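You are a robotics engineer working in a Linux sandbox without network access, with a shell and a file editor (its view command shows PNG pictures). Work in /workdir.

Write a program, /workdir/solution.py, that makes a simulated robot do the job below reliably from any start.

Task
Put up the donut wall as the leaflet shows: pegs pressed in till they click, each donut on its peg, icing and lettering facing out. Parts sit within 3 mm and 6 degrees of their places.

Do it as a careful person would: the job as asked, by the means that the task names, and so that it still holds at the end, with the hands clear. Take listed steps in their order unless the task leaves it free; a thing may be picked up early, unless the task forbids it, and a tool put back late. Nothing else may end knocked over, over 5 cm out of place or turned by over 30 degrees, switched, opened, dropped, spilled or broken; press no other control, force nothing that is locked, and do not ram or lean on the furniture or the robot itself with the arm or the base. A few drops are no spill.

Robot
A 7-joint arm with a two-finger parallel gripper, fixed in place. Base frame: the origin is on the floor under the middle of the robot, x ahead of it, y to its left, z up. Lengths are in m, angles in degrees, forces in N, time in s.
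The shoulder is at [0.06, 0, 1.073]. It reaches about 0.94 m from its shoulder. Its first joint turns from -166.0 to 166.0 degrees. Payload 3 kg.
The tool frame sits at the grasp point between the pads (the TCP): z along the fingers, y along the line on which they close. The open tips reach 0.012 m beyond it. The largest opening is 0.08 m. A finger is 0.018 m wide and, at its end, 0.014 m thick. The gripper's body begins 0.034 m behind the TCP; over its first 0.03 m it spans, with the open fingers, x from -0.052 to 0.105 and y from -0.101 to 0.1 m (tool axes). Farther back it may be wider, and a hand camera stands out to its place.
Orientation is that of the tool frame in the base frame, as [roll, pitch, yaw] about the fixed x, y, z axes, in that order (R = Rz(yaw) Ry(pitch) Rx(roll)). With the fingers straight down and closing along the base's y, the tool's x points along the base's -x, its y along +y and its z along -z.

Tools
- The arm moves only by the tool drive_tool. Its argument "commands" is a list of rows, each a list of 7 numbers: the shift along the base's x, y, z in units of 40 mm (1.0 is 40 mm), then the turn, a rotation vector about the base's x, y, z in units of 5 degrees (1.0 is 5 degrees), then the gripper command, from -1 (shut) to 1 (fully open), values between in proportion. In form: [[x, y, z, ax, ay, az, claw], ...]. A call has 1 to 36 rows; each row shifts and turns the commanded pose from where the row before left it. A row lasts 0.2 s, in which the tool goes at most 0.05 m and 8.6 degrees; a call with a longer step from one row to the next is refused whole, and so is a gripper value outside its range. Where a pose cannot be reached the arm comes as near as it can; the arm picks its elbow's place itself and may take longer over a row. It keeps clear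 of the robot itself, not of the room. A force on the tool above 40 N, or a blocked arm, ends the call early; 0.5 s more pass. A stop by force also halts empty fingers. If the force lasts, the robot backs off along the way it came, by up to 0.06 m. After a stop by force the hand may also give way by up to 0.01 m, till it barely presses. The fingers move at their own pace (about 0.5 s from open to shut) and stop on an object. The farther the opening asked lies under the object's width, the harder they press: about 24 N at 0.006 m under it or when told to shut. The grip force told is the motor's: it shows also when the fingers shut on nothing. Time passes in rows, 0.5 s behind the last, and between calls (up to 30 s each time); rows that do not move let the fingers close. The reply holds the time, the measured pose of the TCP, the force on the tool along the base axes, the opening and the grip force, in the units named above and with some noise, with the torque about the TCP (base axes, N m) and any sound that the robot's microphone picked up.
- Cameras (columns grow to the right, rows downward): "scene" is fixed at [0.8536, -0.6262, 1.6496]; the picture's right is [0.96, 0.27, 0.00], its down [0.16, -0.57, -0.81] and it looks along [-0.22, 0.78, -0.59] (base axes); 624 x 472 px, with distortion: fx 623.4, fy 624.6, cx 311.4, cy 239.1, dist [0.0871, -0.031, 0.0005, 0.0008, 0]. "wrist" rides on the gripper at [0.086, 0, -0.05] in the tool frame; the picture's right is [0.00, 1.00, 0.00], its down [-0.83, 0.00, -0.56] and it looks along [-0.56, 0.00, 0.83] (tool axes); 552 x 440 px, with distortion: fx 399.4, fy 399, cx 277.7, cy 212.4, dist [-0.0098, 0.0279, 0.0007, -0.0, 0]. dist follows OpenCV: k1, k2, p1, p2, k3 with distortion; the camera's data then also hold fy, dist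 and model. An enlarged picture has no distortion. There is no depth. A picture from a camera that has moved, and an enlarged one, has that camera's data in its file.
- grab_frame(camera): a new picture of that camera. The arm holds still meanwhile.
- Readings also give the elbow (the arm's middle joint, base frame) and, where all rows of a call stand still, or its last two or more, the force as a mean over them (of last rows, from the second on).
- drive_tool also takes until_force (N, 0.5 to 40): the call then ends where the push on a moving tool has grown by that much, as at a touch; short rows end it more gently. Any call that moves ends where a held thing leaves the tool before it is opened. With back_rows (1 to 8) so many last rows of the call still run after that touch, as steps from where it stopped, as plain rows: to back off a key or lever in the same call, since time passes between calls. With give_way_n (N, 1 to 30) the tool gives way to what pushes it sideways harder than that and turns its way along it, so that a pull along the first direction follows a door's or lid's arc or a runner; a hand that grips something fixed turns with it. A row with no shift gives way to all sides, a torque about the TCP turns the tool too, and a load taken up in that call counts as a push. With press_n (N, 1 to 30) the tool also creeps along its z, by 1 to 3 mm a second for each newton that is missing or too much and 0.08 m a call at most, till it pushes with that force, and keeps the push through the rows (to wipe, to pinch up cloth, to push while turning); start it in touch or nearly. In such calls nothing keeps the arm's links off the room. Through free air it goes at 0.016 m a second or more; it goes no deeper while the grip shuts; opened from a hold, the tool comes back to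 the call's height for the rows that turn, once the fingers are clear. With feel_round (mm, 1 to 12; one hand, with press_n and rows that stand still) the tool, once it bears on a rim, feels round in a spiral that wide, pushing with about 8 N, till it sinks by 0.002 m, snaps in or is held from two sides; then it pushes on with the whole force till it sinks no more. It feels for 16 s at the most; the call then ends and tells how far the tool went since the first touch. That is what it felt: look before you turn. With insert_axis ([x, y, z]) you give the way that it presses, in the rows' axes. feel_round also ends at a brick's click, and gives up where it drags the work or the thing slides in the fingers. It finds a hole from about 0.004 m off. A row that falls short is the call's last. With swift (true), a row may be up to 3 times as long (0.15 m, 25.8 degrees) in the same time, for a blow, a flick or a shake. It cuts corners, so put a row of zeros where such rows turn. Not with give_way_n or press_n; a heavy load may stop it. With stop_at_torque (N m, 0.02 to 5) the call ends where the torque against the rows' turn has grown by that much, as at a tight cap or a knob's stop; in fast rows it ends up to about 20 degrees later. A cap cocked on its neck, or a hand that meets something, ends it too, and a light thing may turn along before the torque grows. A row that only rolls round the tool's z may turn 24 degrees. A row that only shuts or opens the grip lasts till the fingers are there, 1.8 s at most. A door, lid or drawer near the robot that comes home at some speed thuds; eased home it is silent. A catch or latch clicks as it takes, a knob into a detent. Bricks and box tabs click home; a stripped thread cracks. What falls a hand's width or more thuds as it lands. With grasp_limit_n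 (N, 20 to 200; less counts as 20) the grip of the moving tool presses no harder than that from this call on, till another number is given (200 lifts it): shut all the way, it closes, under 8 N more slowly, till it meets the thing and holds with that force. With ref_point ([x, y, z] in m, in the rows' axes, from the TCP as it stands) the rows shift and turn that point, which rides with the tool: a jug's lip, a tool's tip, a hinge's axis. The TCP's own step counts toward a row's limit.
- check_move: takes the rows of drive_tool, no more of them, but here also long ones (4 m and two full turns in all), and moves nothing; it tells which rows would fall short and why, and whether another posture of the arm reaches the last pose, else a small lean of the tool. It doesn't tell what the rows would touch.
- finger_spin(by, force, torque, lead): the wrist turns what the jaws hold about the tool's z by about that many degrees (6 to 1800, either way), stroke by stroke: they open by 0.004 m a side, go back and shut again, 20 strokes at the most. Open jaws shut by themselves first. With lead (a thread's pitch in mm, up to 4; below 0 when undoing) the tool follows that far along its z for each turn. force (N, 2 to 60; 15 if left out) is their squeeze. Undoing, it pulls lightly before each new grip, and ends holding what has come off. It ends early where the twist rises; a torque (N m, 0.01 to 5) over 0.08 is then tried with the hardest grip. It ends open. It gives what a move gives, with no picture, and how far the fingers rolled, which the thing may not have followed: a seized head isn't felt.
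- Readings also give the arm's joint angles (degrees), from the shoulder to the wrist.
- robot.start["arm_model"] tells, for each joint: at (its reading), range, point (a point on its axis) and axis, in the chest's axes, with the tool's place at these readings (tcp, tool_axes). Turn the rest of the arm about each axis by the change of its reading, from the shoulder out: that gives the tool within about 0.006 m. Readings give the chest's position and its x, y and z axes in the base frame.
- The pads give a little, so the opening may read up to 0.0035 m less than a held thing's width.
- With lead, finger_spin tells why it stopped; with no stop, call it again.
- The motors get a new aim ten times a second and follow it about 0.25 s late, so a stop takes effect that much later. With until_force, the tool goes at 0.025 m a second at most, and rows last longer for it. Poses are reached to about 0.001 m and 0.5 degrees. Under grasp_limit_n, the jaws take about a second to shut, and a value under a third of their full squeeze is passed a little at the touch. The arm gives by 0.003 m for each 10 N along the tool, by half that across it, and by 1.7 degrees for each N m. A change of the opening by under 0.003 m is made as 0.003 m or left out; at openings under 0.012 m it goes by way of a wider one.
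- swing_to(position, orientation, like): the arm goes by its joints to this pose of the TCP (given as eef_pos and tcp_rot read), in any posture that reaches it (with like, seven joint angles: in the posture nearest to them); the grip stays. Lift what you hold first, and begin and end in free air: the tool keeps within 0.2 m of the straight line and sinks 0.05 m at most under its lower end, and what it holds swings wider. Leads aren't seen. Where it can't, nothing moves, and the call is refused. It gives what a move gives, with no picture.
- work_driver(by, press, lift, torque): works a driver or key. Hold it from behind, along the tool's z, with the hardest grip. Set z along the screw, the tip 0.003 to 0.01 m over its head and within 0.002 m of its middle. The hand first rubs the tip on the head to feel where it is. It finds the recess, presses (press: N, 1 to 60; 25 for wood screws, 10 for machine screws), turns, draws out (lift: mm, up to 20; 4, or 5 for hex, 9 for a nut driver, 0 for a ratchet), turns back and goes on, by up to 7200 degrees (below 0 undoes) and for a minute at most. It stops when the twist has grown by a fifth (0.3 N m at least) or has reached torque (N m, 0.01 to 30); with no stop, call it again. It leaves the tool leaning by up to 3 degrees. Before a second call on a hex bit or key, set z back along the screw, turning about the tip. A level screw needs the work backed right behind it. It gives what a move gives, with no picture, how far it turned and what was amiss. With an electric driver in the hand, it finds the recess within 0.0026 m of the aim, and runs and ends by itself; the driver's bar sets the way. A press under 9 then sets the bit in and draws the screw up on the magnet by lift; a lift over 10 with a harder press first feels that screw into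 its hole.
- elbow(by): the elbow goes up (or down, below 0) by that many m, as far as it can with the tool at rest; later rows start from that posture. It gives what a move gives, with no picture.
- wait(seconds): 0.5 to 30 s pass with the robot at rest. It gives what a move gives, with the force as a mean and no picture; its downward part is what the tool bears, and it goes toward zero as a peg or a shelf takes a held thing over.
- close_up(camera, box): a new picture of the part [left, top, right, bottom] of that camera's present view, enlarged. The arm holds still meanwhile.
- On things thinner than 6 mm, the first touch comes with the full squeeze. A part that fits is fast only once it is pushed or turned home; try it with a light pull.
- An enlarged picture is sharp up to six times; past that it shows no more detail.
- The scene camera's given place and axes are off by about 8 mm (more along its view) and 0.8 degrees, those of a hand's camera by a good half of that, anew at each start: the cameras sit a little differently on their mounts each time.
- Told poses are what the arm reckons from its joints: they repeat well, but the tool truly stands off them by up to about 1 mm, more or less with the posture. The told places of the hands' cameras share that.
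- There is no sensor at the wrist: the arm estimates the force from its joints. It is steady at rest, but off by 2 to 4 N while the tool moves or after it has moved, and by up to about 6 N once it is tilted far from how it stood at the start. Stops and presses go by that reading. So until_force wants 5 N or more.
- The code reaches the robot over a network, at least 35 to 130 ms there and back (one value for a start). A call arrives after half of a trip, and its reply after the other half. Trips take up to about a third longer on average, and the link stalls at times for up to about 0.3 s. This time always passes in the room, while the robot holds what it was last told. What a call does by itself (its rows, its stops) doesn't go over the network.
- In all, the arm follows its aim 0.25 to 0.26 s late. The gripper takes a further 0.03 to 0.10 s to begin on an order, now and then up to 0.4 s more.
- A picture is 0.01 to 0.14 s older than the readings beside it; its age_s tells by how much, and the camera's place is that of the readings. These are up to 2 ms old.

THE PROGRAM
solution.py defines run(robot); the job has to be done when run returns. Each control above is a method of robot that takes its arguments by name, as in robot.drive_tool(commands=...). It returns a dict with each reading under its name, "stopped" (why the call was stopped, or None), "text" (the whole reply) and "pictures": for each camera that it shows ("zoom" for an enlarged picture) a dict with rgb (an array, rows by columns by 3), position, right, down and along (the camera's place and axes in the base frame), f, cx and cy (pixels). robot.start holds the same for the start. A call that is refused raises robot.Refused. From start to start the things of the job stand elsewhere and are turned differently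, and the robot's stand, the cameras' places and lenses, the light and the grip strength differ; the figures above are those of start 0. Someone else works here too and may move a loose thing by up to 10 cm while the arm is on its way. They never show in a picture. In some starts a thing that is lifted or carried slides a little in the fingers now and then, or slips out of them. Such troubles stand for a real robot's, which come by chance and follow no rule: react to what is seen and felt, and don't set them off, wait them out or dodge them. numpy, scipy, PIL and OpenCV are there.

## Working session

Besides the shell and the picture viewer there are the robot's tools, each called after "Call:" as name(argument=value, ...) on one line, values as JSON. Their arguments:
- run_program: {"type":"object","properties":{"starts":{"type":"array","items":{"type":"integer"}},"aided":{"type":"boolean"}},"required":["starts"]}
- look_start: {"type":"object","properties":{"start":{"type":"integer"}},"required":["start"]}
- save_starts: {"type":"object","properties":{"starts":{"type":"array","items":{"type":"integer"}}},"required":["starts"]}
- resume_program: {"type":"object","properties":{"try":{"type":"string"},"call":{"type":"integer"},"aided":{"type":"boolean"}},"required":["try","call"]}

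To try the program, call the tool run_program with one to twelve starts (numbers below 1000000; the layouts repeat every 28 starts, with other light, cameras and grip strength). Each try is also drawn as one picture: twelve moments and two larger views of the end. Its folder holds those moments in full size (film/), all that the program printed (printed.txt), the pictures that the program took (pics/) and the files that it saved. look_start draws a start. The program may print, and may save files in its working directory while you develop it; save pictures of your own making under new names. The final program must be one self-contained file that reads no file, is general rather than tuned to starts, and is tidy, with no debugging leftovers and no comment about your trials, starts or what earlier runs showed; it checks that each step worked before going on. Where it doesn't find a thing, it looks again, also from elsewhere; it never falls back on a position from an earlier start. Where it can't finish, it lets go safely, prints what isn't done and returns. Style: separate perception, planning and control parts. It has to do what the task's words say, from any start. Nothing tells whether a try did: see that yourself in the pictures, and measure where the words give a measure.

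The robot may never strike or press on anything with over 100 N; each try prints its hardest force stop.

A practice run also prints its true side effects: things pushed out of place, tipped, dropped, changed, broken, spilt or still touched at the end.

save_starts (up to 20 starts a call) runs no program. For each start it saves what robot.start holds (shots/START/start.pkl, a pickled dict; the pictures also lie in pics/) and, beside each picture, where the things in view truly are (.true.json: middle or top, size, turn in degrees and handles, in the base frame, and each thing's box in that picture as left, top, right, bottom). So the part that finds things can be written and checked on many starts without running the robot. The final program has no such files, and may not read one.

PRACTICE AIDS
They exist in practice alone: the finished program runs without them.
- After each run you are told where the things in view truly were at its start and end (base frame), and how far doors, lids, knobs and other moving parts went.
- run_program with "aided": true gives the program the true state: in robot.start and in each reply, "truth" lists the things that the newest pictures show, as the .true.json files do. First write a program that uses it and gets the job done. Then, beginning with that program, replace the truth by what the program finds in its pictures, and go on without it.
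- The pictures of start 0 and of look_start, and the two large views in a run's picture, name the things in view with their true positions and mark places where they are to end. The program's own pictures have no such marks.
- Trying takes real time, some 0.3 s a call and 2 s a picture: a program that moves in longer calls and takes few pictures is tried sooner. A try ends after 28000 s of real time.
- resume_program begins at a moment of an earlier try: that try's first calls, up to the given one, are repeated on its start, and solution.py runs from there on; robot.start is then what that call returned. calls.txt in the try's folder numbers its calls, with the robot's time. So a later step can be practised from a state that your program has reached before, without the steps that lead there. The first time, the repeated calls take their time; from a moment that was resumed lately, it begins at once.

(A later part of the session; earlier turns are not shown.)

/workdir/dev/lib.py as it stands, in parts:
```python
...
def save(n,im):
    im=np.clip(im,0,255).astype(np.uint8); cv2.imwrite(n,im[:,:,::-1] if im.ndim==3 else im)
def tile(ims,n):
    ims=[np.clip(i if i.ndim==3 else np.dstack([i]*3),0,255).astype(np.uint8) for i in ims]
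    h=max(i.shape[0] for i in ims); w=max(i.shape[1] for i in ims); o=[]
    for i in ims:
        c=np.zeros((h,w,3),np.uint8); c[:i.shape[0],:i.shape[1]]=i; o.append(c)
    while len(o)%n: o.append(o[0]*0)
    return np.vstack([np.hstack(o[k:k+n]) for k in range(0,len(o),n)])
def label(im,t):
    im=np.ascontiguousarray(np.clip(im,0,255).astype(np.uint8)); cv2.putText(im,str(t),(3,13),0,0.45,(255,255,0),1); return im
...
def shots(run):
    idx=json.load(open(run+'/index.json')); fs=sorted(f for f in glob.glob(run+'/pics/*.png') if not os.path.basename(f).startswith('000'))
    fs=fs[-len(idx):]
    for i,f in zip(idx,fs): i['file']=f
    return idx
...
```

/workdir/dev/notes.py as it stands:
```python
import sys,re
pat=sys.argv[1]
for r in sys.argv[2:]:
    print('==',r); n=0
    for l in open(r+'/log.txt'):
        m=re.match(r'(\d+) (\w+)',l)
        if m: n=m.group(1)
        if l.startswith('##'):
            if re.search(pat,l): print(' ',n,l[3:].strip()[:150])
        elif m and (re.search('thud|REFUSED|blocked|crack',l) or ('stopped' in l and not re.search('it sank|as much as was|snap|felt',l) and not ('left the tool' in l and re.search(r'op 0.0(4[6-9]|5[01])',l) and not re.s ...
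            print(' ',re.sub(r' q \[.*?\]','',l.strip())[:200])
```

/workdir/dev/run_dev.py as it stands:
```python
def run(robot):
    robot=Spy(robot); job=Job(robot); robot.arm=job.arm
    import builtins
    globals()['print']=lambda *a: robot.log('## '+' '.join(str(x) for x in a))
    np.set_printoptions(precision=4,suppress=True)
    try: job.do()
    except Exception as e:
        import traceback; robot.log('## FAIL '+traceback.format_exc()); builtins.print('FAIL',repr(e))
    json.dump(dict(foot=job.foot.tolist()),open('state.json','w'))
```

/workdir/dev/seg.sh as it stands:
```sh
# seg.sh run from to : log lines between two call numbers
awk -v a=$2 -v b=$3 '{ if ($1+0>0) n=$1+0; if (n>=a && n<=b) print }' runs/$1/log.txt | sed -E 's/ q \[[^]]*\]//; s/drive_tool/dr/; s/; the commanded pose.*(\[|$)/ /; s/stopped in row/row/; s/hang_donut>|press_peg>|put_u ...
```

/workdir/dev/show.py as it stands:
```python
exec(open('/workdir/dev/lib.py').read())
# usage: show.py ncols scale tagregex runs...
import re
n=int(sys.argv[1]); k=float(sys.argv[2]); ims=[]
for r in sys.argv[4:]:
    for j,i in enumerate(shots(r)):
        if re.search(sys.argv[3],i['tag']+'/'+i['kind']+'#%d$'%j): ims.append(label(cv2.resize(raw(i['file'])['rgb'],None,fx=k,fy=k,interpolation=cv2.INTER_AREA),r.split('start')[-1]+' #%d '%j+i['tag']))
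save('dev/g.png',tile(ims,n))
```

```bash
cd /workdir && sed -n '/^6[0-9] /p;/^3[0-9][0-9] /p' runs/019_start33/log.txt | grep -B3 -A6 'op 0.0465' | cut -c1-130 | head -14; cat > solution.py <<'E'
def run(robot):
    def g(w,n=1,**k):
        r=robot.drive_tool(commands=[[0,0,0,0,0,0,w/0.04-1]]*n,**k)
        a=(r['opening'],r['grip_force'],bool(r['stopped']))
        r=robot.wait(seconds=0.5); b=(r['opening'],r['grip_force'])
        r=robot.drive_tool(commands=[[0,0,0,0,0,0,w/0.04-1]]*2)
        print('ask %.4f'%w,a,b,(r['opening'],r['grip_force']))
    for w in (0.048,0.047,0.046,0.045,0.044):
        g(0.057); g(w)
    g(0.07); robot.grab_frame(camera='wrist')
    g(0.057); g(0,grasp_limit_n=20); robot.grab_frame(camera='wrist'); g(0.07); robot.grab_frame(camera='wrist')
    robot.drive_tool(commands=[[0,0,0.5,0,0,0,0.75]]*3); robot.grab_frame(camera='wrist')
E
```

```text
317 drive_tool  t 440 p [0.6963, 0.1894, 0.7621] F [-0.2, -1.1, 0.7] op 0.0705 g 0.0 q [-8, 51, 27, 97, -33, 40, -39]  
318 drive_tool  t 441 p [0.6965, 0.1895, 0.7629] F [-0.2, -1.0, -0.1] op 0.0705 g 0.0 q [-8, 51, 27, 97, -32, 40, -39]  
319 drive_tool  t 442 p [0.6973, 0.1894, 0.763] F [-0.9, -0.8, -0.1] op 0.0583 g 0.1 q [-8, 51, 27, 96, -32, 41, -39]  
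320 drive_tool  t 443 p [0.6973, 0.1895, 0.7632] F [-0.9, -1.0, 0.2] op 0.0465 g 3.6 q [-8, 51, 27, 96, -32, 41, -39] stopped in r
321 PIC #69 hang_donut>take_donut
322 drive_tool  t 445 p [0.697, 0.1895, 0.8234] F [0.3, -1.2, -0.6] op 0.0492 g 0.1 q [-10, 44, 30, 99, -29, 45, -41]  
323 swing_to  t 447 p [0.6107, 0.2402, 0.9552] F [0.7, -2.8, -1.4] op 0.0492 g 0.1 q [22, 17, 12, 120, -69, 55, -36]  
324 swing_to  t 449 p [0.5116, 0.3202, 1.0433] F [1.1, -1.5, -0.5] op 0.0492 g 0.1 q [44, -2, 3, 142, -115, 57, -28]  
325 swing_to  t 451 p [0.3192, 0.3971, 1.0521] F [1.1, 0.2, 2.3] op 0.0492 g 0.0 q [84, -21, -23, 163, -160, 59, -19]  
326 swing_to  t 453 p [0.3575, 0.4564, 0.8279] F [-0.6, 1.8, 2.8] op 0.0492 g 0.1 q [99, 39, -29, 142, -150, 80, 14]  
```

Call:
resume_program(try="019_start33", call=318)

```text
start 33: the program ran to its end; ended at 486 s after 47 calls; force stops 0; side effects: dw white1 broken; picture: runs/020_start33/film.png
truly, at the start (base frame, m): peg board middle [0.157, 0.712, 0.856], turned 35.0 degrees; donut sign middle [0.328, 0.691, 0.761], turned -71.0 degrees; pink ring donut middle [0.475, 0.267, 0.75], turned 158.0 degrees; brown ring donut middle [0.828, 0.171, 0.75], turned -3.0 degrees; white ring donut middle [0.546, 0.131, 0.757], turned 169.0 degrees; white ring donut middle [0.696, 0.19, 0.757], turned -70.0 degrees; pink ring donut middle [0.423, 0.204, 0.75], turned -141.0 degrees; brown ring donut middle [0.38, 0.333, 0.75], turned -104.0 degrees; donut peg middle [0.161, 0.541, 0.773], turned -61.0 degrees; donut peg middle [0.203, 0.565, 0.773], turned -61.0 degrees; donut peg middle [0.245, 0.588, 0.773], turned -61.0 degrees; donut peg middle [0.185, 0.499, 0.773], turned -61.0 degrees; donut peg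 middle [0.227, 0.523, 0.773], turned -61.0 degrees; donut peg middle [0.269, 0.546, 0.773], turned -61.0 degrees; peg holder middle [0.215, 0.544, 0.748], turned -61.0 degrees; board holder middle [0.157, 0.712, 0.757], turned -55.0 degrees
truly, at the end (base frame, m): peg board middle [0.484, 0.463, 0.856], turned -45.0 degrees; donut sign middle [0.483, 0.461, 0.969], turned -45.0 degrees; pink ring donut middle [0.475, 0.267, 0.75], turned 158.0 degrees; brown ring donut middle [0.828, 0.171, 0.75], turned -3.0 degrees; white ring donut middle [0.697, 0.191, 0.757], turned -65.0 degrees; pink ring donut middle [0.409, 0.507, 0.902], turned -47.0 degrees; brown ring donut middle [0.471, 0.449, 0.903], turned -42.0 degrees; donut peg middle [0.408, 0.506, 0.905], turned 133.0 degrees; slate platter middle [0.635, 0.15, 0.743], turned -48.0 degrees; donut wall leaflet middle [0.79, 0.43, 0.873], turned -43.0 degrees; marble foot middle [0.488, 0.467, 0.756], turned -45.0 degrees
ask 0.0570 (0.0583, 0.1, False) (0.0583, 0.0) (0.0583, 0.1)
ask 0.0480 (0.0458, 3.7, True) (0.0483, 31.5) (0.0483, 2.8)
ask 0.0570 (0.057, 0.1, False) (0.057, 0.1) (0.057, 0.0)
ask 0.0470 (0.0473, 1.2, False) (0.0477, 3.0) (0.0473, 1.7)
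ask 0.0570 (0.0574, 0.1, False) (0.0574, 0.0) (0.0574, 0.0)
ask 0.0460 (0.0464, 9.4, False) (0.0473, 2.5) (0.0458, 1.7)
ask 0.0570 (0.0568, 0.1, False) (0.0568, 0.2) (0.0568, 0.0)
ask 0.0450 (0.0452, 2.1, False) (0.0452, 2.1) (0.0452, 1.8)
ask 0.0570 (0.0572, 0.1, False) (0.0572, 0.0) (0.0572, 0.0)
ask 0.0440 (0.0448, 1.9, False) (0.0446, 1.9) (0.0445, 2.2)
ask 0.0700 (0.0695, 0.1, False) (0.0695, 0.0) (0.0695, 0.1)
ask 0.0570 (0.0576, 0.1, False) (0.0576, 0.0) (0.0576, 0.0)
ask 0.0000 (0.0365, 16.0, False) (0.0304, 13.2) (0.0264, 19.2)
ask 0.0700 (0.0701, 0.1, False) (0.0701, 0.0) (0.0701, 0.1)
```

```bash
cd /workdir && python - <<'E'
exec(open('/workdir/dev/lib.py').read())
fs=sorted(glob.glob('runs/020_start33/pics/*wrist.png'))[-4:]; I=shots('runs/019_start33')
fs=[I[68]['file'],I[69]['file']]+fs; print(fs)
save('dev/g.png',tile([label(cv2.imread(f)[:,:,::-1],f[5:]) for f in fs],3))
E
```

```text
['runs/019_start33/pics/354_wrist.png', 'runs/019_start33/pics/363_wrist.png', 'runs/020_start33/pics/396_wrist.png', 'runs/020_start33/pics/403_wrist.png', 'runs/020_start33/pics/407_wrist.png', 'runs/020_start33/pics/409_wrist.png']
```

View /workdir/dev/g.png

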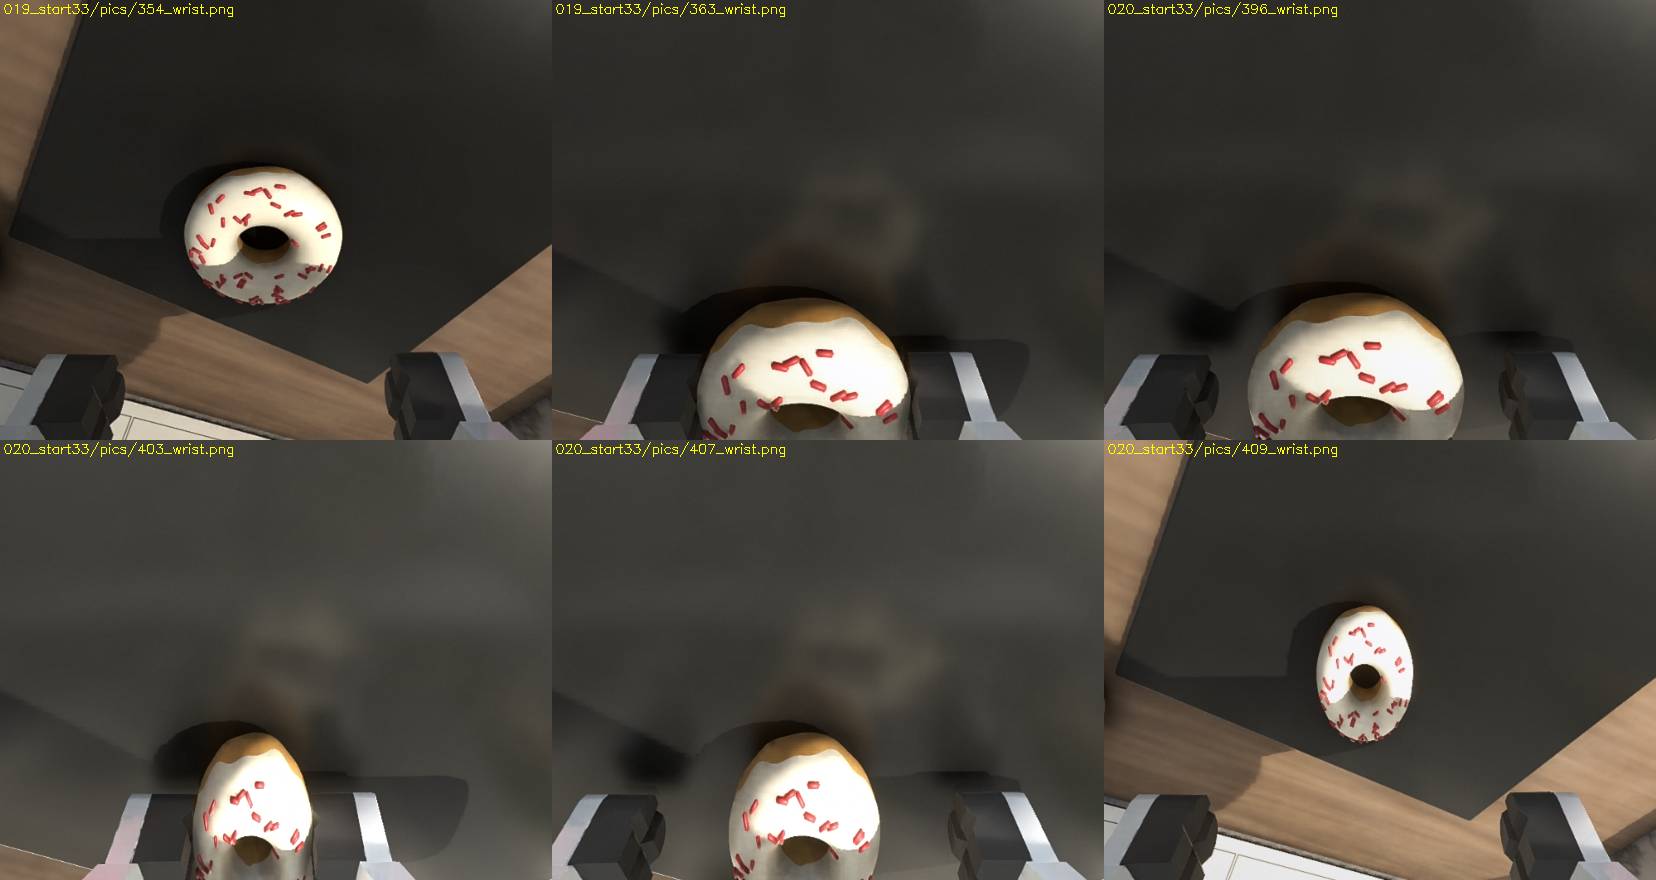

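```bash
cd /workdir && sh dev/seg.sh 019_start29 82 92 260; sh dev/seg.sh 019_start36 36 50 200; python dev/notes.py 'peg \d|seen|foot refit' runs/019_start{29,32,33} | grep -v 'drive_tool\|REF' | cut -c1-90; python dev/show.py 4 0.8 '#(19|20|21|22|26|27|28|29|30|31)\b' runs/019_start35; cp dev/g.png dev/a.png;  python dev/show.py 4 0.8 '#(1[0-4]|2[0-2])\b' runs/019_start29
```

```text
82 swing_to  t 113 p [0.3819, 0.4933, 0.9527] F [0.2, 0.5, 1.2] op 0.0109 g 31.7  
83 swing_to  t 116 p [0.4963, 0.4541, 0.9081] F [3.5, 3.1, 3.7] op 0.0109 g 31.9  
84 PIC #21 press_peg
## board seen 0.7241379310344828 [ 3.3  1.1 -1.8] [ 0.2 -0.9 -0.5]
85 dr  t 117 p [0.5254, 0.4843, 0.9057] F [3.1, 2.8, 2.4] op 0.0109 g 31.7  
86 dr  t 118 p [0.5307, 0.489, 0.9061] F [2.9, 2.9, 2.4] op 0.0109 g 31.7  
87 dr {'press_n': 8, 'feel_round': 3} t 136 p [0.5355, 0.4922, 0.9041] F [-5.8, -1.1, 6.2] op 0.0109 g 31.7  ['the tool went since the first touch: [0.0024, -0.0004, -0.0012]']
88 dr {'press_n': 10} t 138 p [0.5359, 0.4924, 0.9041] F [-8.2, -4.9, 5.2] op 0.0109 g 32.2  
89 dr {'press_n': 13} t 141 p [0.5364, 0.4927, 0.9043] F [-8.6, -7.1, 5.3] op 0.0109 g 32.3  
## peg 0 False [-0.9  1.9 -2.9]
90 dr  t 142 p [0.5361, 0.4925, 0.9042] F [-7.5, -5.0, 4.1] op 0.0109 g 33.0  
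91 dr  t 143 p [0.5349, 0.4917, 0.904] F [2.8, 1.8, 1.7] op 0.0299 g 0.1  ['heard: thud']
92 dr  t 145 p [0.4845, 0.4371, 0.9055] F [2.0, 3.6, 2.9] op 0.0299 g 0.0  
36 PIC #13 board>take_board
37 dr  t 52 p [0.6156, 0.5573, 0.9894] F [1.2, 0.0, -4.3] op 0.0121 g 31.4  
38 swing_to  t 54 p [0.6527, 0.2827, 1.0587] F [1.9, 1.1, -4.2] op 0.0121 g 31.2  
39 swing_to  t 55 p [0.6065, 0.1434, 1.016] F [0.5, -0.4, -3.9] op 0.0121 g 30.9  
40 PIC #14 board
## foot refit 1.0 [-0.0011 -0.3309 -1.6082]
41 dr  t 56 p [0.6073, 0.1438, 0.986] F [-1.8, 0.5, -3.9] op 0.0121 g 30.5  
42 dr  t 57 p [0.6068, 0.1435, 0.9858] F [1.0, -0.3, -5.0] op 0.0121 g 31.6  
43 dr {'until_force': 14} t 59 p [0.6065, 0.1434, 0.971] F [-0.2, -2.2, 0.1] op 0.0121 g 30.8  
44 dr {'until_force': 14} t 61 p [0.6154, 0.1439, 0.9687] F [-1.5, 0.2, -4.2] op 0.0121 g 31.4  
45 dr {'until_force': 14} t 63 p [0.6211, 0.1441, 0.9681] F [0.4, -1.5, -1.6] op 0.0121 g 30.8  
46 dr {'until_force': 14} t 64 p [0.6212, 0.1433, 0.9641] F [0.2, -1.6, 0.7] op 0.0121 g 31.3  
47 dr {'until_force': 14} t 65 p [0.6209, 0.1528, 0.9636] F [-0.1, -1.3, -0.4] op 0.0121 g 31.5  
48 dr {'until_force': 14} t 68 p [0.6203, 0.1391, 0.954] F [1.0, -0.3, 0.5] op 0.0121 g 31.4  
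49 dr {'until_force': 14} t 68 p [0.621, 0.1361, 0.952] F [-2.2, -4.8, 9.1] op 0.0121 g 30.9  
50 dr {'until_force': 8} t 70 p [0.6211, 0.1369, 0.952] F [0.2, -0.2, -2.0] op 0.0121 g 30.9 row 4: the force on the tool changed by as much as was aske 
## board miss [-0.8908  2.1685 12.4038]
## board(): the board did not go into the slot
## FAIL Traceback (most recent call last):
  File "solution.py", line 1716, in run
    try: job.do()
         ~~~~~~^^
  File "solution.py", line 1673, in do
    self.attempt(step)
    ~~~~~~~~~~~~^^^^^^
  File "solution.py", line 1660, in attempt
    return step(*arguments)
  File "solution.py", line 1377, in board
    raise Trouble("the board did not go into the slot")
<run_path>.Trouble: the board did not go into the slot

== runs/019_start29
  33 foot refit 1.0 [-0.2572 -0.8169 -1.8928]
  84 board seen 0.7241379310344828 [ 3.3  1.1 -1.8] [ 0.2 -0.9 -0.5]
  89 peg 0 False [-0.9  1.9 -2.9]
  109 board seen 0.7345679012345679 [ 0.8  0.2 -1.1] [-0.1 -0.1 -0. ]
  112 peg 1 True [1.3 0.6 4.4]
  132 board seen 0.81 [ 3.1 -0.2 -1.7] [-0.5 -1.1  0.5]
  136 peg 2 True [-1.2  1.9  5.7]
  156 board seen 0.967741935483871 [ 0.1  1.1 -0.4] [0.  0.6 0. ]
  159 peg 5 True [3.1 2.2 2.1]
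  179 board seen 0.925 [1.5 0.9 0.1] [-0.1 -0.4 -0.1]
  182 peg 4 True [2.9 2.  1.6]
  201 board seen 0.9782608695652174 [ 2.2  0.4 -0.6] [ 0.1 -0.4 -0.1]
  204 peg 3 True [1.3 0.4 1.5]
== runs/019_start32
  33 foot refit 1.0 [-0.4828  0.7994  0.0501]
  87 board seen 0.7857142857142857 [ 1.4 -1.8 -0.9] [ 0.1 -0.3  0.1]
  90 peg 0 True [ 0.6 -0.7  3.7]
  110 board seen 0.73125 [ 0.  -1.6 -0.9] [ 0.1 -0.1  0.1]
  113 peg 1 True [0.3 0.5 4.4]
  132 board seen 0.7878787878787878 [ 2.9 -2.5 -0.9] [-0.3 -1.2  0.7]
  135 peg 2 True [0.7 0.1 3.8]
  157 board seen 0.9838709677419355 [-0.2 -1.7  0.6] [0.2 0.4 0.2]
  160 peg 5 True [0.9 0.  1.6]
  181 board seen 0.9 [ 1.1 -1.7  0.3] [ 0.1 -0.6 -0. ]
  184 peg 4 True [ 0.8 -0.2  1.7]
  206 board seen 1.0 [ 0.7 -1.9 -0.5] [ 0.2 -0.  -0.1]
  209 peg 3 True [ 1.2 -0.2  1.2]
== runs/019_start33
  33 foot refit 1.0 [-0.1195 -0.2458 -0.021 ]
  83 board seen 0.8017241379310345 [ 3.1  0.8 -2.1] [ 0.4 -1.1 -0.2]
  86 peg 0 True [ 1.  -1.1  4. ]
  105 board seen 0.7046979865771812 [ 1.2 -1.7 -1.6] [-0.2 -0.6  0.4]
  108 peg 1 True [ 2.9 -0.8  5.1]
  127 board seen 0.8181818181818182 [ 3.1 -1.4 -1. ] [-0.3 -1.7  0.8]
  132 peg 2 True [ 1.8 -0.7  5.1]
  153 board seen 0.8870967741935484 [-0.3 -0.5 -0. ] [0.3 0.2 0.1]
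  157 peg 5 True [ 0.3 -0.9  2.4]
  180 board seen 0.9722222222222222 [ 1.4 -0.8  0.4] [ 0.1 -1.4  0. ]
  184 peg 4 True [ 0.1 -0.8  3.7]
  205 board seen 0.9347826086956522 [ 0.6 -0.3 -0.9] [ 0.1 -0.2  0.1]
  208 peg 3 True [ 2.5 -1.7  1.9]
```

View /workdir/dev/a.png

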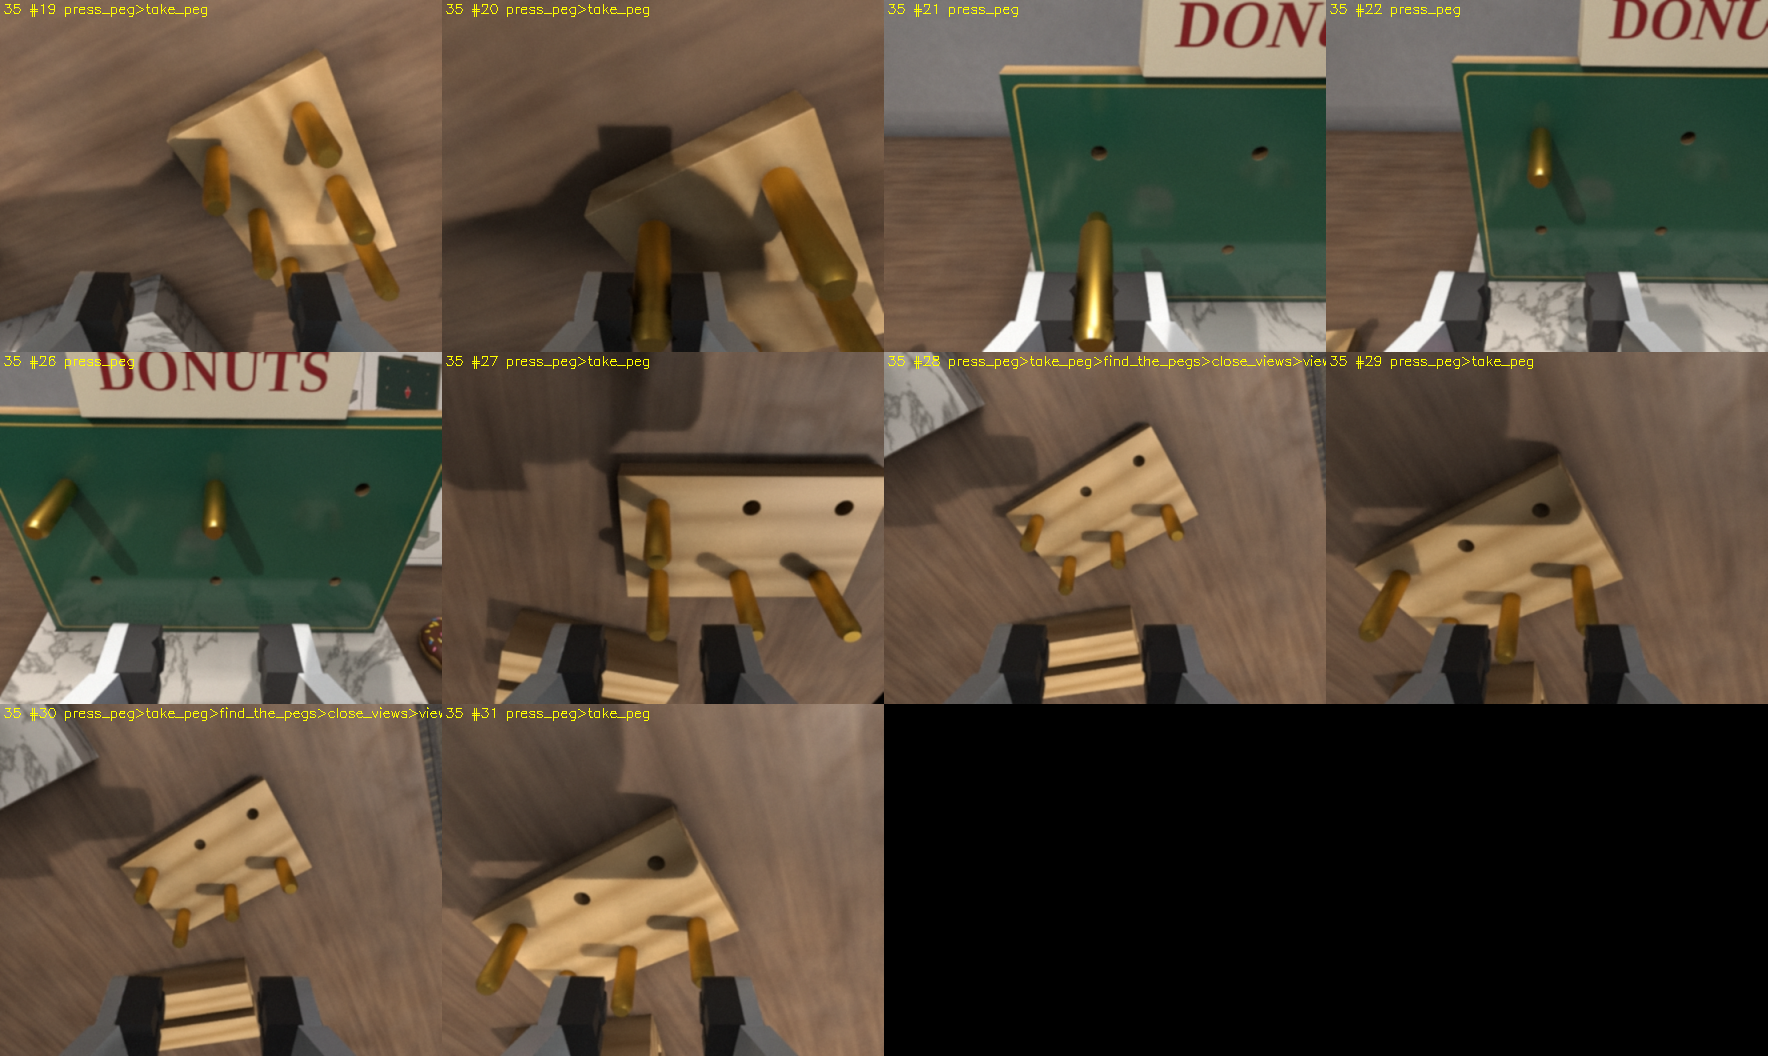

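```bash
cd /workdir && ls && wc -l src/* dev/*.py && cat mk.sh && cat src/a_head.py src/b1_camera.py
```

```text
dev
mk.sh
pics
runs
shots
solution.py
src
start0
   112 src/a_head.py
   284 src/b1_camera.py
   128 src/b2_things.py
   136 src/b3_small.py
   248 src/c1_kin.py
   102 src/c2_grasps.py
   133 src/d1_arm.py
   538 src/d2_job.py
    30 dev/data.py
    29 dev/dbg.py
    20 dev/e1.py
    30 dev/e2.py
    20 dev/e3.py
    18 dev/e4.py
    17 dev/e5.py
    30 dev/e6.py
    18 dev/e7.py
    20 dev/e8.py
    17 dev/e9.py
    88 dev/explib.py
    57 dev/g1.py
    11 dev/grid.py
    11 dev/inhand.py
    61 dev/kin.py
    10 dev/lay.py
    29 dev/lib.py
    21 dev/mont.py
    11 dev/notes.py
     9 dev/run_dev.py
     8 dev/show.py
    25 dev/t1.py
    19 dev/t10.py
    13 dev/t11.py
     8 dev/t12.py
    10 dev/t13.py
    16 dev/t14.py
    13 dev/t15.py
    21 dev/t16.py
     9 dev/t17.py
    18 dev/t18.py
    19 dev/t19.py
     9 dev/t2.py
    11 dev/t20.py
    14 dev/t21.py
    23 dev/t22.py
    10 dev/t23.py
    15 dev/t24.py
     8 dev/t3.py
    24 dev/t4.py
    20 dev/t5.py
     7 dev/t6.py
    16 dev/t7.py
    10 dev/t8.py
    15 dev/t9.py
    21 dev/vis.py
    18 dev/x1.py
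  2638 total
cd /workdir; cat src/a_*.py src/b*.py src/c*.py src/d*.py dev/dbg.py dev/run_dev.py > solution.py; python -c "exec(open('solution.py').read())"
"""Puts up the donut wall: board into the foot, sign on its tab, six pegs, six donuts.

Poses are 4 x 4 matrices in the base frame; lengths are in m and angles in degrees, but for the
planner's joint vectors, which are in radians. The frames of the foot, the board and the sign have
their origin in the middle of the underside, x away from the onlooker, y to the left and z up.
A peg's frame lies in its outer end and a donut's in its middle, with z out of the wall.
"""
import collections
import itertools
import warnings

import cv2
import numpy as np
from scipy import ndimage
from scipy.spatial.transform import Rotation

# ------------------------------------------------------------------------------------------------
# The kit and the leaflet's plan
# ------------------------------------------------------------------------------------------------
TABLE_Z = 0.74
FOOT = np.array([0.140, 0.290, 0.032])
SLOT = np.array([0.0128, 0.261, 0.024])
SLOT_X = -0.004
BOARD = np.array([0.012, 0.260, 0.200])
TAB = np.array([0.010, 0.060, 0.016])
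BOARD_HOLDER = np.array([0.080, 0.120, 0.035])
SIGN = np.array([0.020, 0.130, 0.042])
PEG_RADIUS, PEG_BODY, PEG_TENON = 0.006, 0.042, 0.009
PEG_TOP = 0.058
PEG_HOLDER = np.array([0.084, 0.136, 0.016])
PEG_PITCH = 0.048
DONUT_RADIUS, DONUT_HOLE, DONUT_HEIGHT = 0.027, 0.0087, 0.020
DONUT_STANDOFF = 0.0165
HOLE_RADIUS = 0.00425
HOLES = [(y, z) for z in (0.158, 0.082) for y in (0.085, 0.0, -0.085)]
ICINGS = ["pink", "brown", "white", "white", "pink", "brown"]

X, Y, Z = np.eye(3)


class Trouble(Exception):
    """A step did not work."""


# ------------------------------------------------------------------------------------------------
# Geometry
# ------------------------------------------------------------------------------------------------
def unit(v):
    return v / np.maximum(np.linalg.norm(v, axis=-1, keepdims=True), 1e-12)


def pose(rotation=np.eye(3), position=(0, 0, 0)):
    result = np.eye(4)
    result[:3, :3], result[:3, 3] = rotation, position
    return result


def shift(*offset):
    return pose(position=offset if len(offset) == 3 else offset[0])


def turn(axis, degrees):
    return pose(cv2.Rodrigues(np.radians(degrees) * np.asarray(axis, float))[0])


def inverse(frame):
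    return pose(frame[:3, :3].T, -frame[:3, :3].T @ frame[:3, 3])


def carry(frame, points):
    return np.asarray(points) @ frame[:3, :3].T + frame[:3, 3]


def place(frame):
    return frame[:3, 3]


def nudge(step):
    """The small motion that a shift (m) and a rotation vector (degrees) stand for."""
    return pose(cv2.Rodrigues(np.radians(np.asarray(step[3:6], float)))[0], step[:3])


def difference(start, end):
    """Shift and rotation vector (degrees) from one pose to another, in base axes."""
    rotation = Rotation.from_matrix(end[:3, :3] @ start[:3, :3].T)
    return place(end) - place(start), rotation.as_rotvec(degrees=True)


def apart(first, second):
    """Distance and angle between two poses."""
    return tuple(np.linalg.norm(part) for part in difference(first, second))


def standing(x, y, yaw, z=TABLE_Z):
    return shift(x, y, z) @ turn(Z, yaw)


def heading(vector):
    return np.degrees(np.arctan2(vector[1], vector[0]))


def bearing(degrees):
    return np.array([np.cos(np.radians(degrees)), np.sin(np.radians(degrees)), 0.0])


def along_axis(axis, position):
    """A pose whose z is the given axis."""
    axis = unit(axis)
    side = unit(np.cross(axis, X if abs(axis[0]) < 0.9 else Y))
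    return pose(np.c_[np.cross(side, axis), side, axis], position)


# ------------------------------------------------------------------------------------------------
# Perception: pictures and the fitting of outlines
# ------------------------------------------------------------------------------------------------
CAMERA = pose(np.c_[[0, 1, 0], [-0.8270, 0, -0.5622], [-0.5622, 0, 0.8270]], [0.086, 0, -0.05])
LIGHT, WARM, GOLD = np.eye(3)
HUES = np.float32([[100, -100, 0], [-100, 200, -100]])


def tones(rgb):
    """Brightness, and two hues that shadows leave alone: red over green, and yellow beyond that."""
    return 0.5 * rgb.mean(-1), *np.moveaxis(np.log(rgb + 6) @ HUES.T, -1, 0)


class Box:
    """A box of the given size round the origin of a pose."""

    def __init__(self, frame, size):
        self.frame, self.half = frame, np.asarray(size, float) / 2

    @classmethod
    def between(cls, frame, low, high):
        low, high = np.minimum(low, high), np.maximum(low, high)
        return cls(frame @ shift((low + high) / 2), high - low)

    @classmethod
    def on(cls, frame, size):
        """The box that stands on the origin of the pose."""
        return cls(frame @ shift(0, 0, size[2] / 2), size)

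    def moved(self, frame):
        return Box(frame @ self.frame, 2 * self.half)

    def holds(self, point, margin=0.0):
        return bool((np.abs(carry(inverse(self.frame), point)) < self.half + margin).all())

    def hides(self, eye, points):
        start = carry(inverse(self.frame), eye)
        way = carry(inverse(self.frame), points) - start
        way = np.where(np.abs(way) < 1e-9, 1e-9, way)
        first, second = (-self.half - start) / way, (self.half - start) / way
        enter, leave = np.minimum(first, second).max(-1), np.maximum(first, second).min(-1)
        return (enter < leave) & (enter < 1) & (leave > 0)


def finger_boxes(opening):
    """The two fingers in the tool frame."""
    steps = [(0.0105, 0.0145, -0.010, 0.012), (0.0105, 0.021, -0.022, -0.010), (0.012, 0.027, -0.036, -0.022)]
    return [Box.between(np.eye(4), (-x, side * opening / 2, back), (x, side * (opening / 2 + y), front))
            for side in (-1, 1) for x, y, back, front in steps]


class Picture:
    """A picture of the hand's camera.

    `mount` is how the camera truly sits off its told place, and `gain` undoes its colour cast.
    """

    def __init__(self, shot, mount, gain, opening):
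        self.raw = np.asarray(shot["rgb"], np.float32)
        self.rgb = self.raw * np.float32(gain)
        self.size = np.array(self.raw.shape[1::-1])
        u, _, v = np.linalg.svd(np.c_[shot["right"], shot["down"], shot["along"]])
        self.told = pose(u @ v, shot["position"])
        self.tool = self.told @ inverse(CAMERA)
        self.mount = mount
        self.focal = np.array([shot["f"], shot.get("fy", shot["f"])])
        self.centre = np.array([shot["cx"], shot["cy"]])
        self.lens = np.asarray(shot.get("dist", np.zeros(5)), float)
        self.fingers = [Box(self.tool @ box.frame, 2 * box.half + 0.003) for box in finger_boxes(opening)]
        self.screens = []

    @property
    def frame(self):
        return self.told @ self.mount

    @property
    def eye(self):
        return place(self.frame)

    def _distort(self, flat):
        k1, k2, p1, p2, k3 = self.lens
        x, y = flat[..., 0], flat[..., 1]
        r2 = np.minimum(x * x + y * y, 2.0)
        gain = 1 + r2 * (k1 + r2 * (k2 + r2 * k3))
        return np.stack([x * gain + 2 * p1 * x * y + p2 * (r2 + 2 * x * x),
                         y * gain + 2 * p2 * x * y + p1 * (r2 + 2 * y * y)], -1)

    def project(self, points, remount=np.eye(4)):
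        seen = carry(inverse(self.frame @ remount), points)
        flat = np.clip(seen[..., :2] / np.maximum(seen[..., 2:], 1e-4), -5, 5)
        return self._distort(flat) * self.focal + self.centre

    def rays(self, pixels):
        flat = target = (np.asarray(pixels, float) - self.centre) / self.focal
        for _ in range(4):
            flat = flat + target - self._distort(flat)
        return unit(np.concatenate([flat, np.ones_like(flat[..., :1])], -1)) @ self.frame[:3, :3].T

    def at_height(self, pixels, z):
        rays = self.rays(pixels)
        return self.eye + rays * (z - self.eye[2]) / np.minimum(rays[..., 2:], -1e-3)

    def shows(self, points, rim=3):
        pixels = self.project(points)
        shown = ((pixels > rim) & (pixels < self.size - 1 - rim)).all(-1)
        for box in self.fingers + self.screens:
            shown &= ~box.hides(self.eye, points)
        return shown

    def sample(self, pixels, image=None):
        pixels = np.asarray(pixels, np.float32)
        grid = pixels.reshape(pixels.shape[0], -1, 2)
        values = cv2.remap(self.rgb if image is None else image, grid, None, cv2.INTER_LINEAR,
                           borderMode=cv2.BORDER_REPLICATE)
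        return values.reshape(pixels.shape[:-1] + values.shape[2:])

    def tones_at(self, points):
        """Brightness and the two hues at those of the points that the picture shows."""
        points = np.reshape(points, (-1, 3))
        return tones(self.sample(self.project(points), cv2.GaussianBlur(self.rgb, (0, 0), 0.7))[self.shows(points)])

    def scale(self, point):
        """Pixels to the metre at this point."""
        return self.focal[0] / max(carry(inverse(self.frame), point)[2], 0.02)


class Plan:
    """A picture redrawn on the xy plane of a pose: rows run along its x, columns along its y."""

    def __init__(self, picture, frame, radius, cell):
        self.frame, self.cell, self.middle = frame, cell, int(radius / cell)
        ticks = np.arange(-self.middle, self.middle + 1) * cell
        points = carry(frame, np.stack(np.meshgrid(ticks, ticks, [0.0], indexing="ij"), -1)[:, :, 0])
        pixels, blur = picture.project(points), max(0.4 * cell * picture.scale(place(frame)), 0.6)
        self.light, self.warm, self.gold = tones(picture.sample(pixels, cv2.GaussianBlur(picture.rgb, (0, 0), blur)))
        self.glare = picture.sample(pixels, picture.raw).max(-1) > 250
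        self.points, self.shown = points, picture.shows(points)

    def search(self, layers, score, step):
        """The best score and pose of a pattern that repeats after half a turn.

        `score` gets a function mean(layer, x, y) over the ranges x and y of the pattern; the last
        layer is the share that the picture shows.
        """
        stack = np.dstack([layer * self.shown for layer in layers] + [self.shown]).astype(np.float32)
        size, pad, best = stack.shape[0], int(0.2 / self.cell), (-np.inf, None)
        for angle in np.arange(0, 180, step):
            spin = cv2.getRotationMatrix2D((self.middle, self.middle), -angle, 1)
            sums = cv2.integral(np.pad(cv2.warpAffine(stack, spin, (size, size)), ((pad, pad), (pad, pad), (0, 0))),
                                sdepth=cv2.CV_32F).transpose(2, 0, 1).copy()

            def mean(layer, x, y):
                r0, c0 = (int(round(pad + 0.5 + low / self.cell)) for low in (min(x), min(y)))
                r1, c1 = (int(round(pad + 0.5 + high / self.cell)) for high in (max(x), max(y)))
                corner = [sums[layer, r:r + size, c:c + size] for r in (r0, r1) for c in (c0, c1)]
                return (corner[0] - corner[1] - corner[2] + corner[3]) / ((r1 - r0) * (c1 - c0))

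            scores = score(mean)
            row, column = np.unravel_index(np.argmax(scores), scores.shape)
            if scores[row, column] > best[0]:
                offset = shift((row - self.middle) * self.cell, (column - self.middle) * self.cell, 0)
                best = scores[row, column], self.frame @ turn(Z, angle) @ offset
        return best


def edge(start, end, inward, tint=None, spacing=0.006):
    """Sample points of a straight edge. Inward of it lies more of the colour `tint`; None: any change."""
    start, end = np.asarray(start, float), np.asarray(end, float)
    count = max(2, int(np.linalg.norm(end - start) / spacing))
    points = start + np.outer((np.arange(count) + 1) / (count + 1), end - start)
    return curve(points, end - start, inward, tint)


def curve(points, tangents, inward, tint=None):
    parts = [points, unit(np.asarray(tangents, float)), inward, np.zeros(3) if tint is None else tint]
    return np.stack(np.broadcast_arrays(*parts), 1)


def polygon(corners, tint=None, spacing=0.006):
    corners = np.asarray(corners, float)
    ends = np.roll(corners, -1, 0)
    return np.concatenate([edge(a, b, unit(corners.mean(0) - (a + b) / 2), tint, spacing)
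                           for a, b in zip(corners, ends)])


def rectangle(size, z, x=0.0):
    return [(x + i * size[0] / 2, j * size[1] / 2, z) for i, j in ((-1, -1), (1, -1), (1, 1), (-1, 1))]


def grid(xs, ys, zs):
    return np.stack(np.meshgrid(xs, ys, zs, indexing="ij"), -1).reshape(-1, 3)


def box_outline(size, eye, tint, spacing=0.004):
    """The silhouette of a box that stands on the origin."""
    half, middle, edges = size / 2, Z * size[2] / 2, []
    for (i, j), a, b in itertools.product(itertools.permutations(range(3), 2), (-1, 1), (-1, 1)):
        if a * (eye - middle)[i] > half[i] and b * (eye - middle)[j] <= half[j]:
            first, second, third = np.eye(3)[[i, j, 3 - i - j]]
            centre = middle + (a * first + b * second) * half
            edges.append(edge(centre - third * half, centre + third * half, -a * first - b * second, tint, spacing))
    return np.concatenate(edges)


def trace(picture, samples, frame, reach):
    """Finds each sample's edge within `reach` of where it should be.

    Gives the samples in view, where their edges lie in the picture, the normals and the contrast.
    """
    samples = samples[picture.shows(carry(frame, samples[:, 0]), rim=5)]
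    if not len(samples):
        return np.zeros((0, 3)), np.zeros((0, 2)), np.zeros((0, 2)), np.zeros(0)
    points, tangents, inward, tint = samples.transpose(1, 0, 2)
    pixels = picture.project(carry(frame, points))
    along = unit(picture.project(carry(frame, points + 1e-4 * tangents)) - pixels)
    normal = along[:, ::-1] * (1, -1)
    normal *= np.sign(((picture.project(carry(frame, points + 1e-4 * inward)) - pixels) * normal).sum(1))[:, None]
    span = max(2.0, max(reach, 0.0012) * picture.scale(carry(frame, points.mean(0))))
    offsets = np.arange(-int(2 * span) - 6, int(2 * span) + 7) / 2
    grid = (pixels[:, None, None] + offsets[:, None, None] * normal[:, None, None]
            + np.arange(-2, 3)[:, None] * along[:, None, None])
    profile = picture.sample(grid).mean(2)
    slope = 2 * ndimage.gaussian_filter1d(profile, 1.6, axis=1, order=1, mode="nearest")
    level = 6 + ndimage.gaussian_filter1d(profile, 8, axis=1, mode="nearest")
    slope = np.dstack([0.5 * slope.mean(-1), slope / level @ HUES.T])
    contrast = np.where(tint.any(1)[:, None], np.einsum("nkc,nc->nk", slope, tint), np.linalg.norm(slope, axis=2))
    peak = (contrast >= np.roll(contrast, 1, 1)) & (contrast >= np.roll(contrast, -1, 1)) & (np.abs(offsets) <= span)
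    index = np.argmax(np.where(peak, contrast * np.exp(-0.7 * (offsets / span) ** 2), -1), 1).clip(1, len(offsets) - 2)
    rows = np.arange(len(index))
    before, top, after = (contrast[rows, index + k] for k in (-1, 0, 1))
    offset = offsets[index] + np.clip(0.25 * (after - before) / np.maximum(2 * top - before - after, 1e-6), -0.5, 0.5)
    return points, pixels + offset[:, None] * normal, normal, np.where(peak[rows, index], np.maximum(top, 0), 0)


def settle(residuals, step, slack, weight, spread, rounds=4):
    """Robust least squares in which each unknown is also drawn to zero according to its slack."""
    free = np.flatnonzero(slack)
    for _ in range(rounds):
        misses = residuals(step)
        slopes = np.stack([(residuals(step + 1e-3 * slack * (np.arange(len(step)) == k)) - misses) / 1e-3
                           for k in free], 1)
        weighted = slopes.T * weight / (spread ** 2 + misses ** 2)
        step = step.copy()
        step[free] -= slack[free] * np.linalg.solve(weighted @ slopes + np.eye(len(free)),
                                                    weighted @ misses + step[free] / slack[free])
    return step


def fit(pictures, outline, guess, slack, reach=0.008, mount_slack=np.zeros(6)):
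    """Moves `guess` till the outline lies on the pictures' edges.

    `outline` gives the edge samples seen from an eye in the thing's frame. `slack` tells how far
    the pose may be off along and about its own axes. Returns the pose, the share of the outline
    that was found, and the change of the camera's mount.
    """
    slack, step, support = np.r_[slack, mount_slack], np.zeros(12), 0.0
    mounts = [picture.mount for picture in pictures]
    for span in reach * np.array([1, 0.7, 0.45, 0.25, 0.12, 0.06]):
        frame, marks = guess @ nudge(step[:6]), []
        for picture, mount in zip(pictures, mounts):
            picture.mount = mount @ nudge(step[6:])
            marks.append(trace(picture, outline(carry(inverse(frame), picture.eye)), frame, span))
            picture.mount = mount

        def residuals(trial):
            moved, remount = guess @ nudge(trial[:6]), nudge(trial[6:])
            return np.concatenate([((picture.project(carry(moved, points), remount) - found) * normal).sum(1)
                                   for picture, (points, found, normal, _) in zip(pictures, marks)])

        contrast = np.concatenate([mark[3] for mark in marks])
        if len(contrast) < 8:
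            return guess, 0.0, np.eye(4)
        weight = contrast ** 2 / (contrast ** 2 + 2.0 ** 2)
        scale = pictures[0].scale(place(frame))
        step = settle(residuals, step, slack, weight, max(0.4, 0.2 * span * scale))
        support = np.mean((np.abs(residuals(step)) < max(1.0, 0.0006 * scale)) & (contrast > 1.0))
    return guess @ nudge(step[:6]), support, nudge(step[6:])


def ground(picture, z):
    """The level pose at this height in the middle of the picture."""
    return shift(picture.at_height(picture.centre, z))
```

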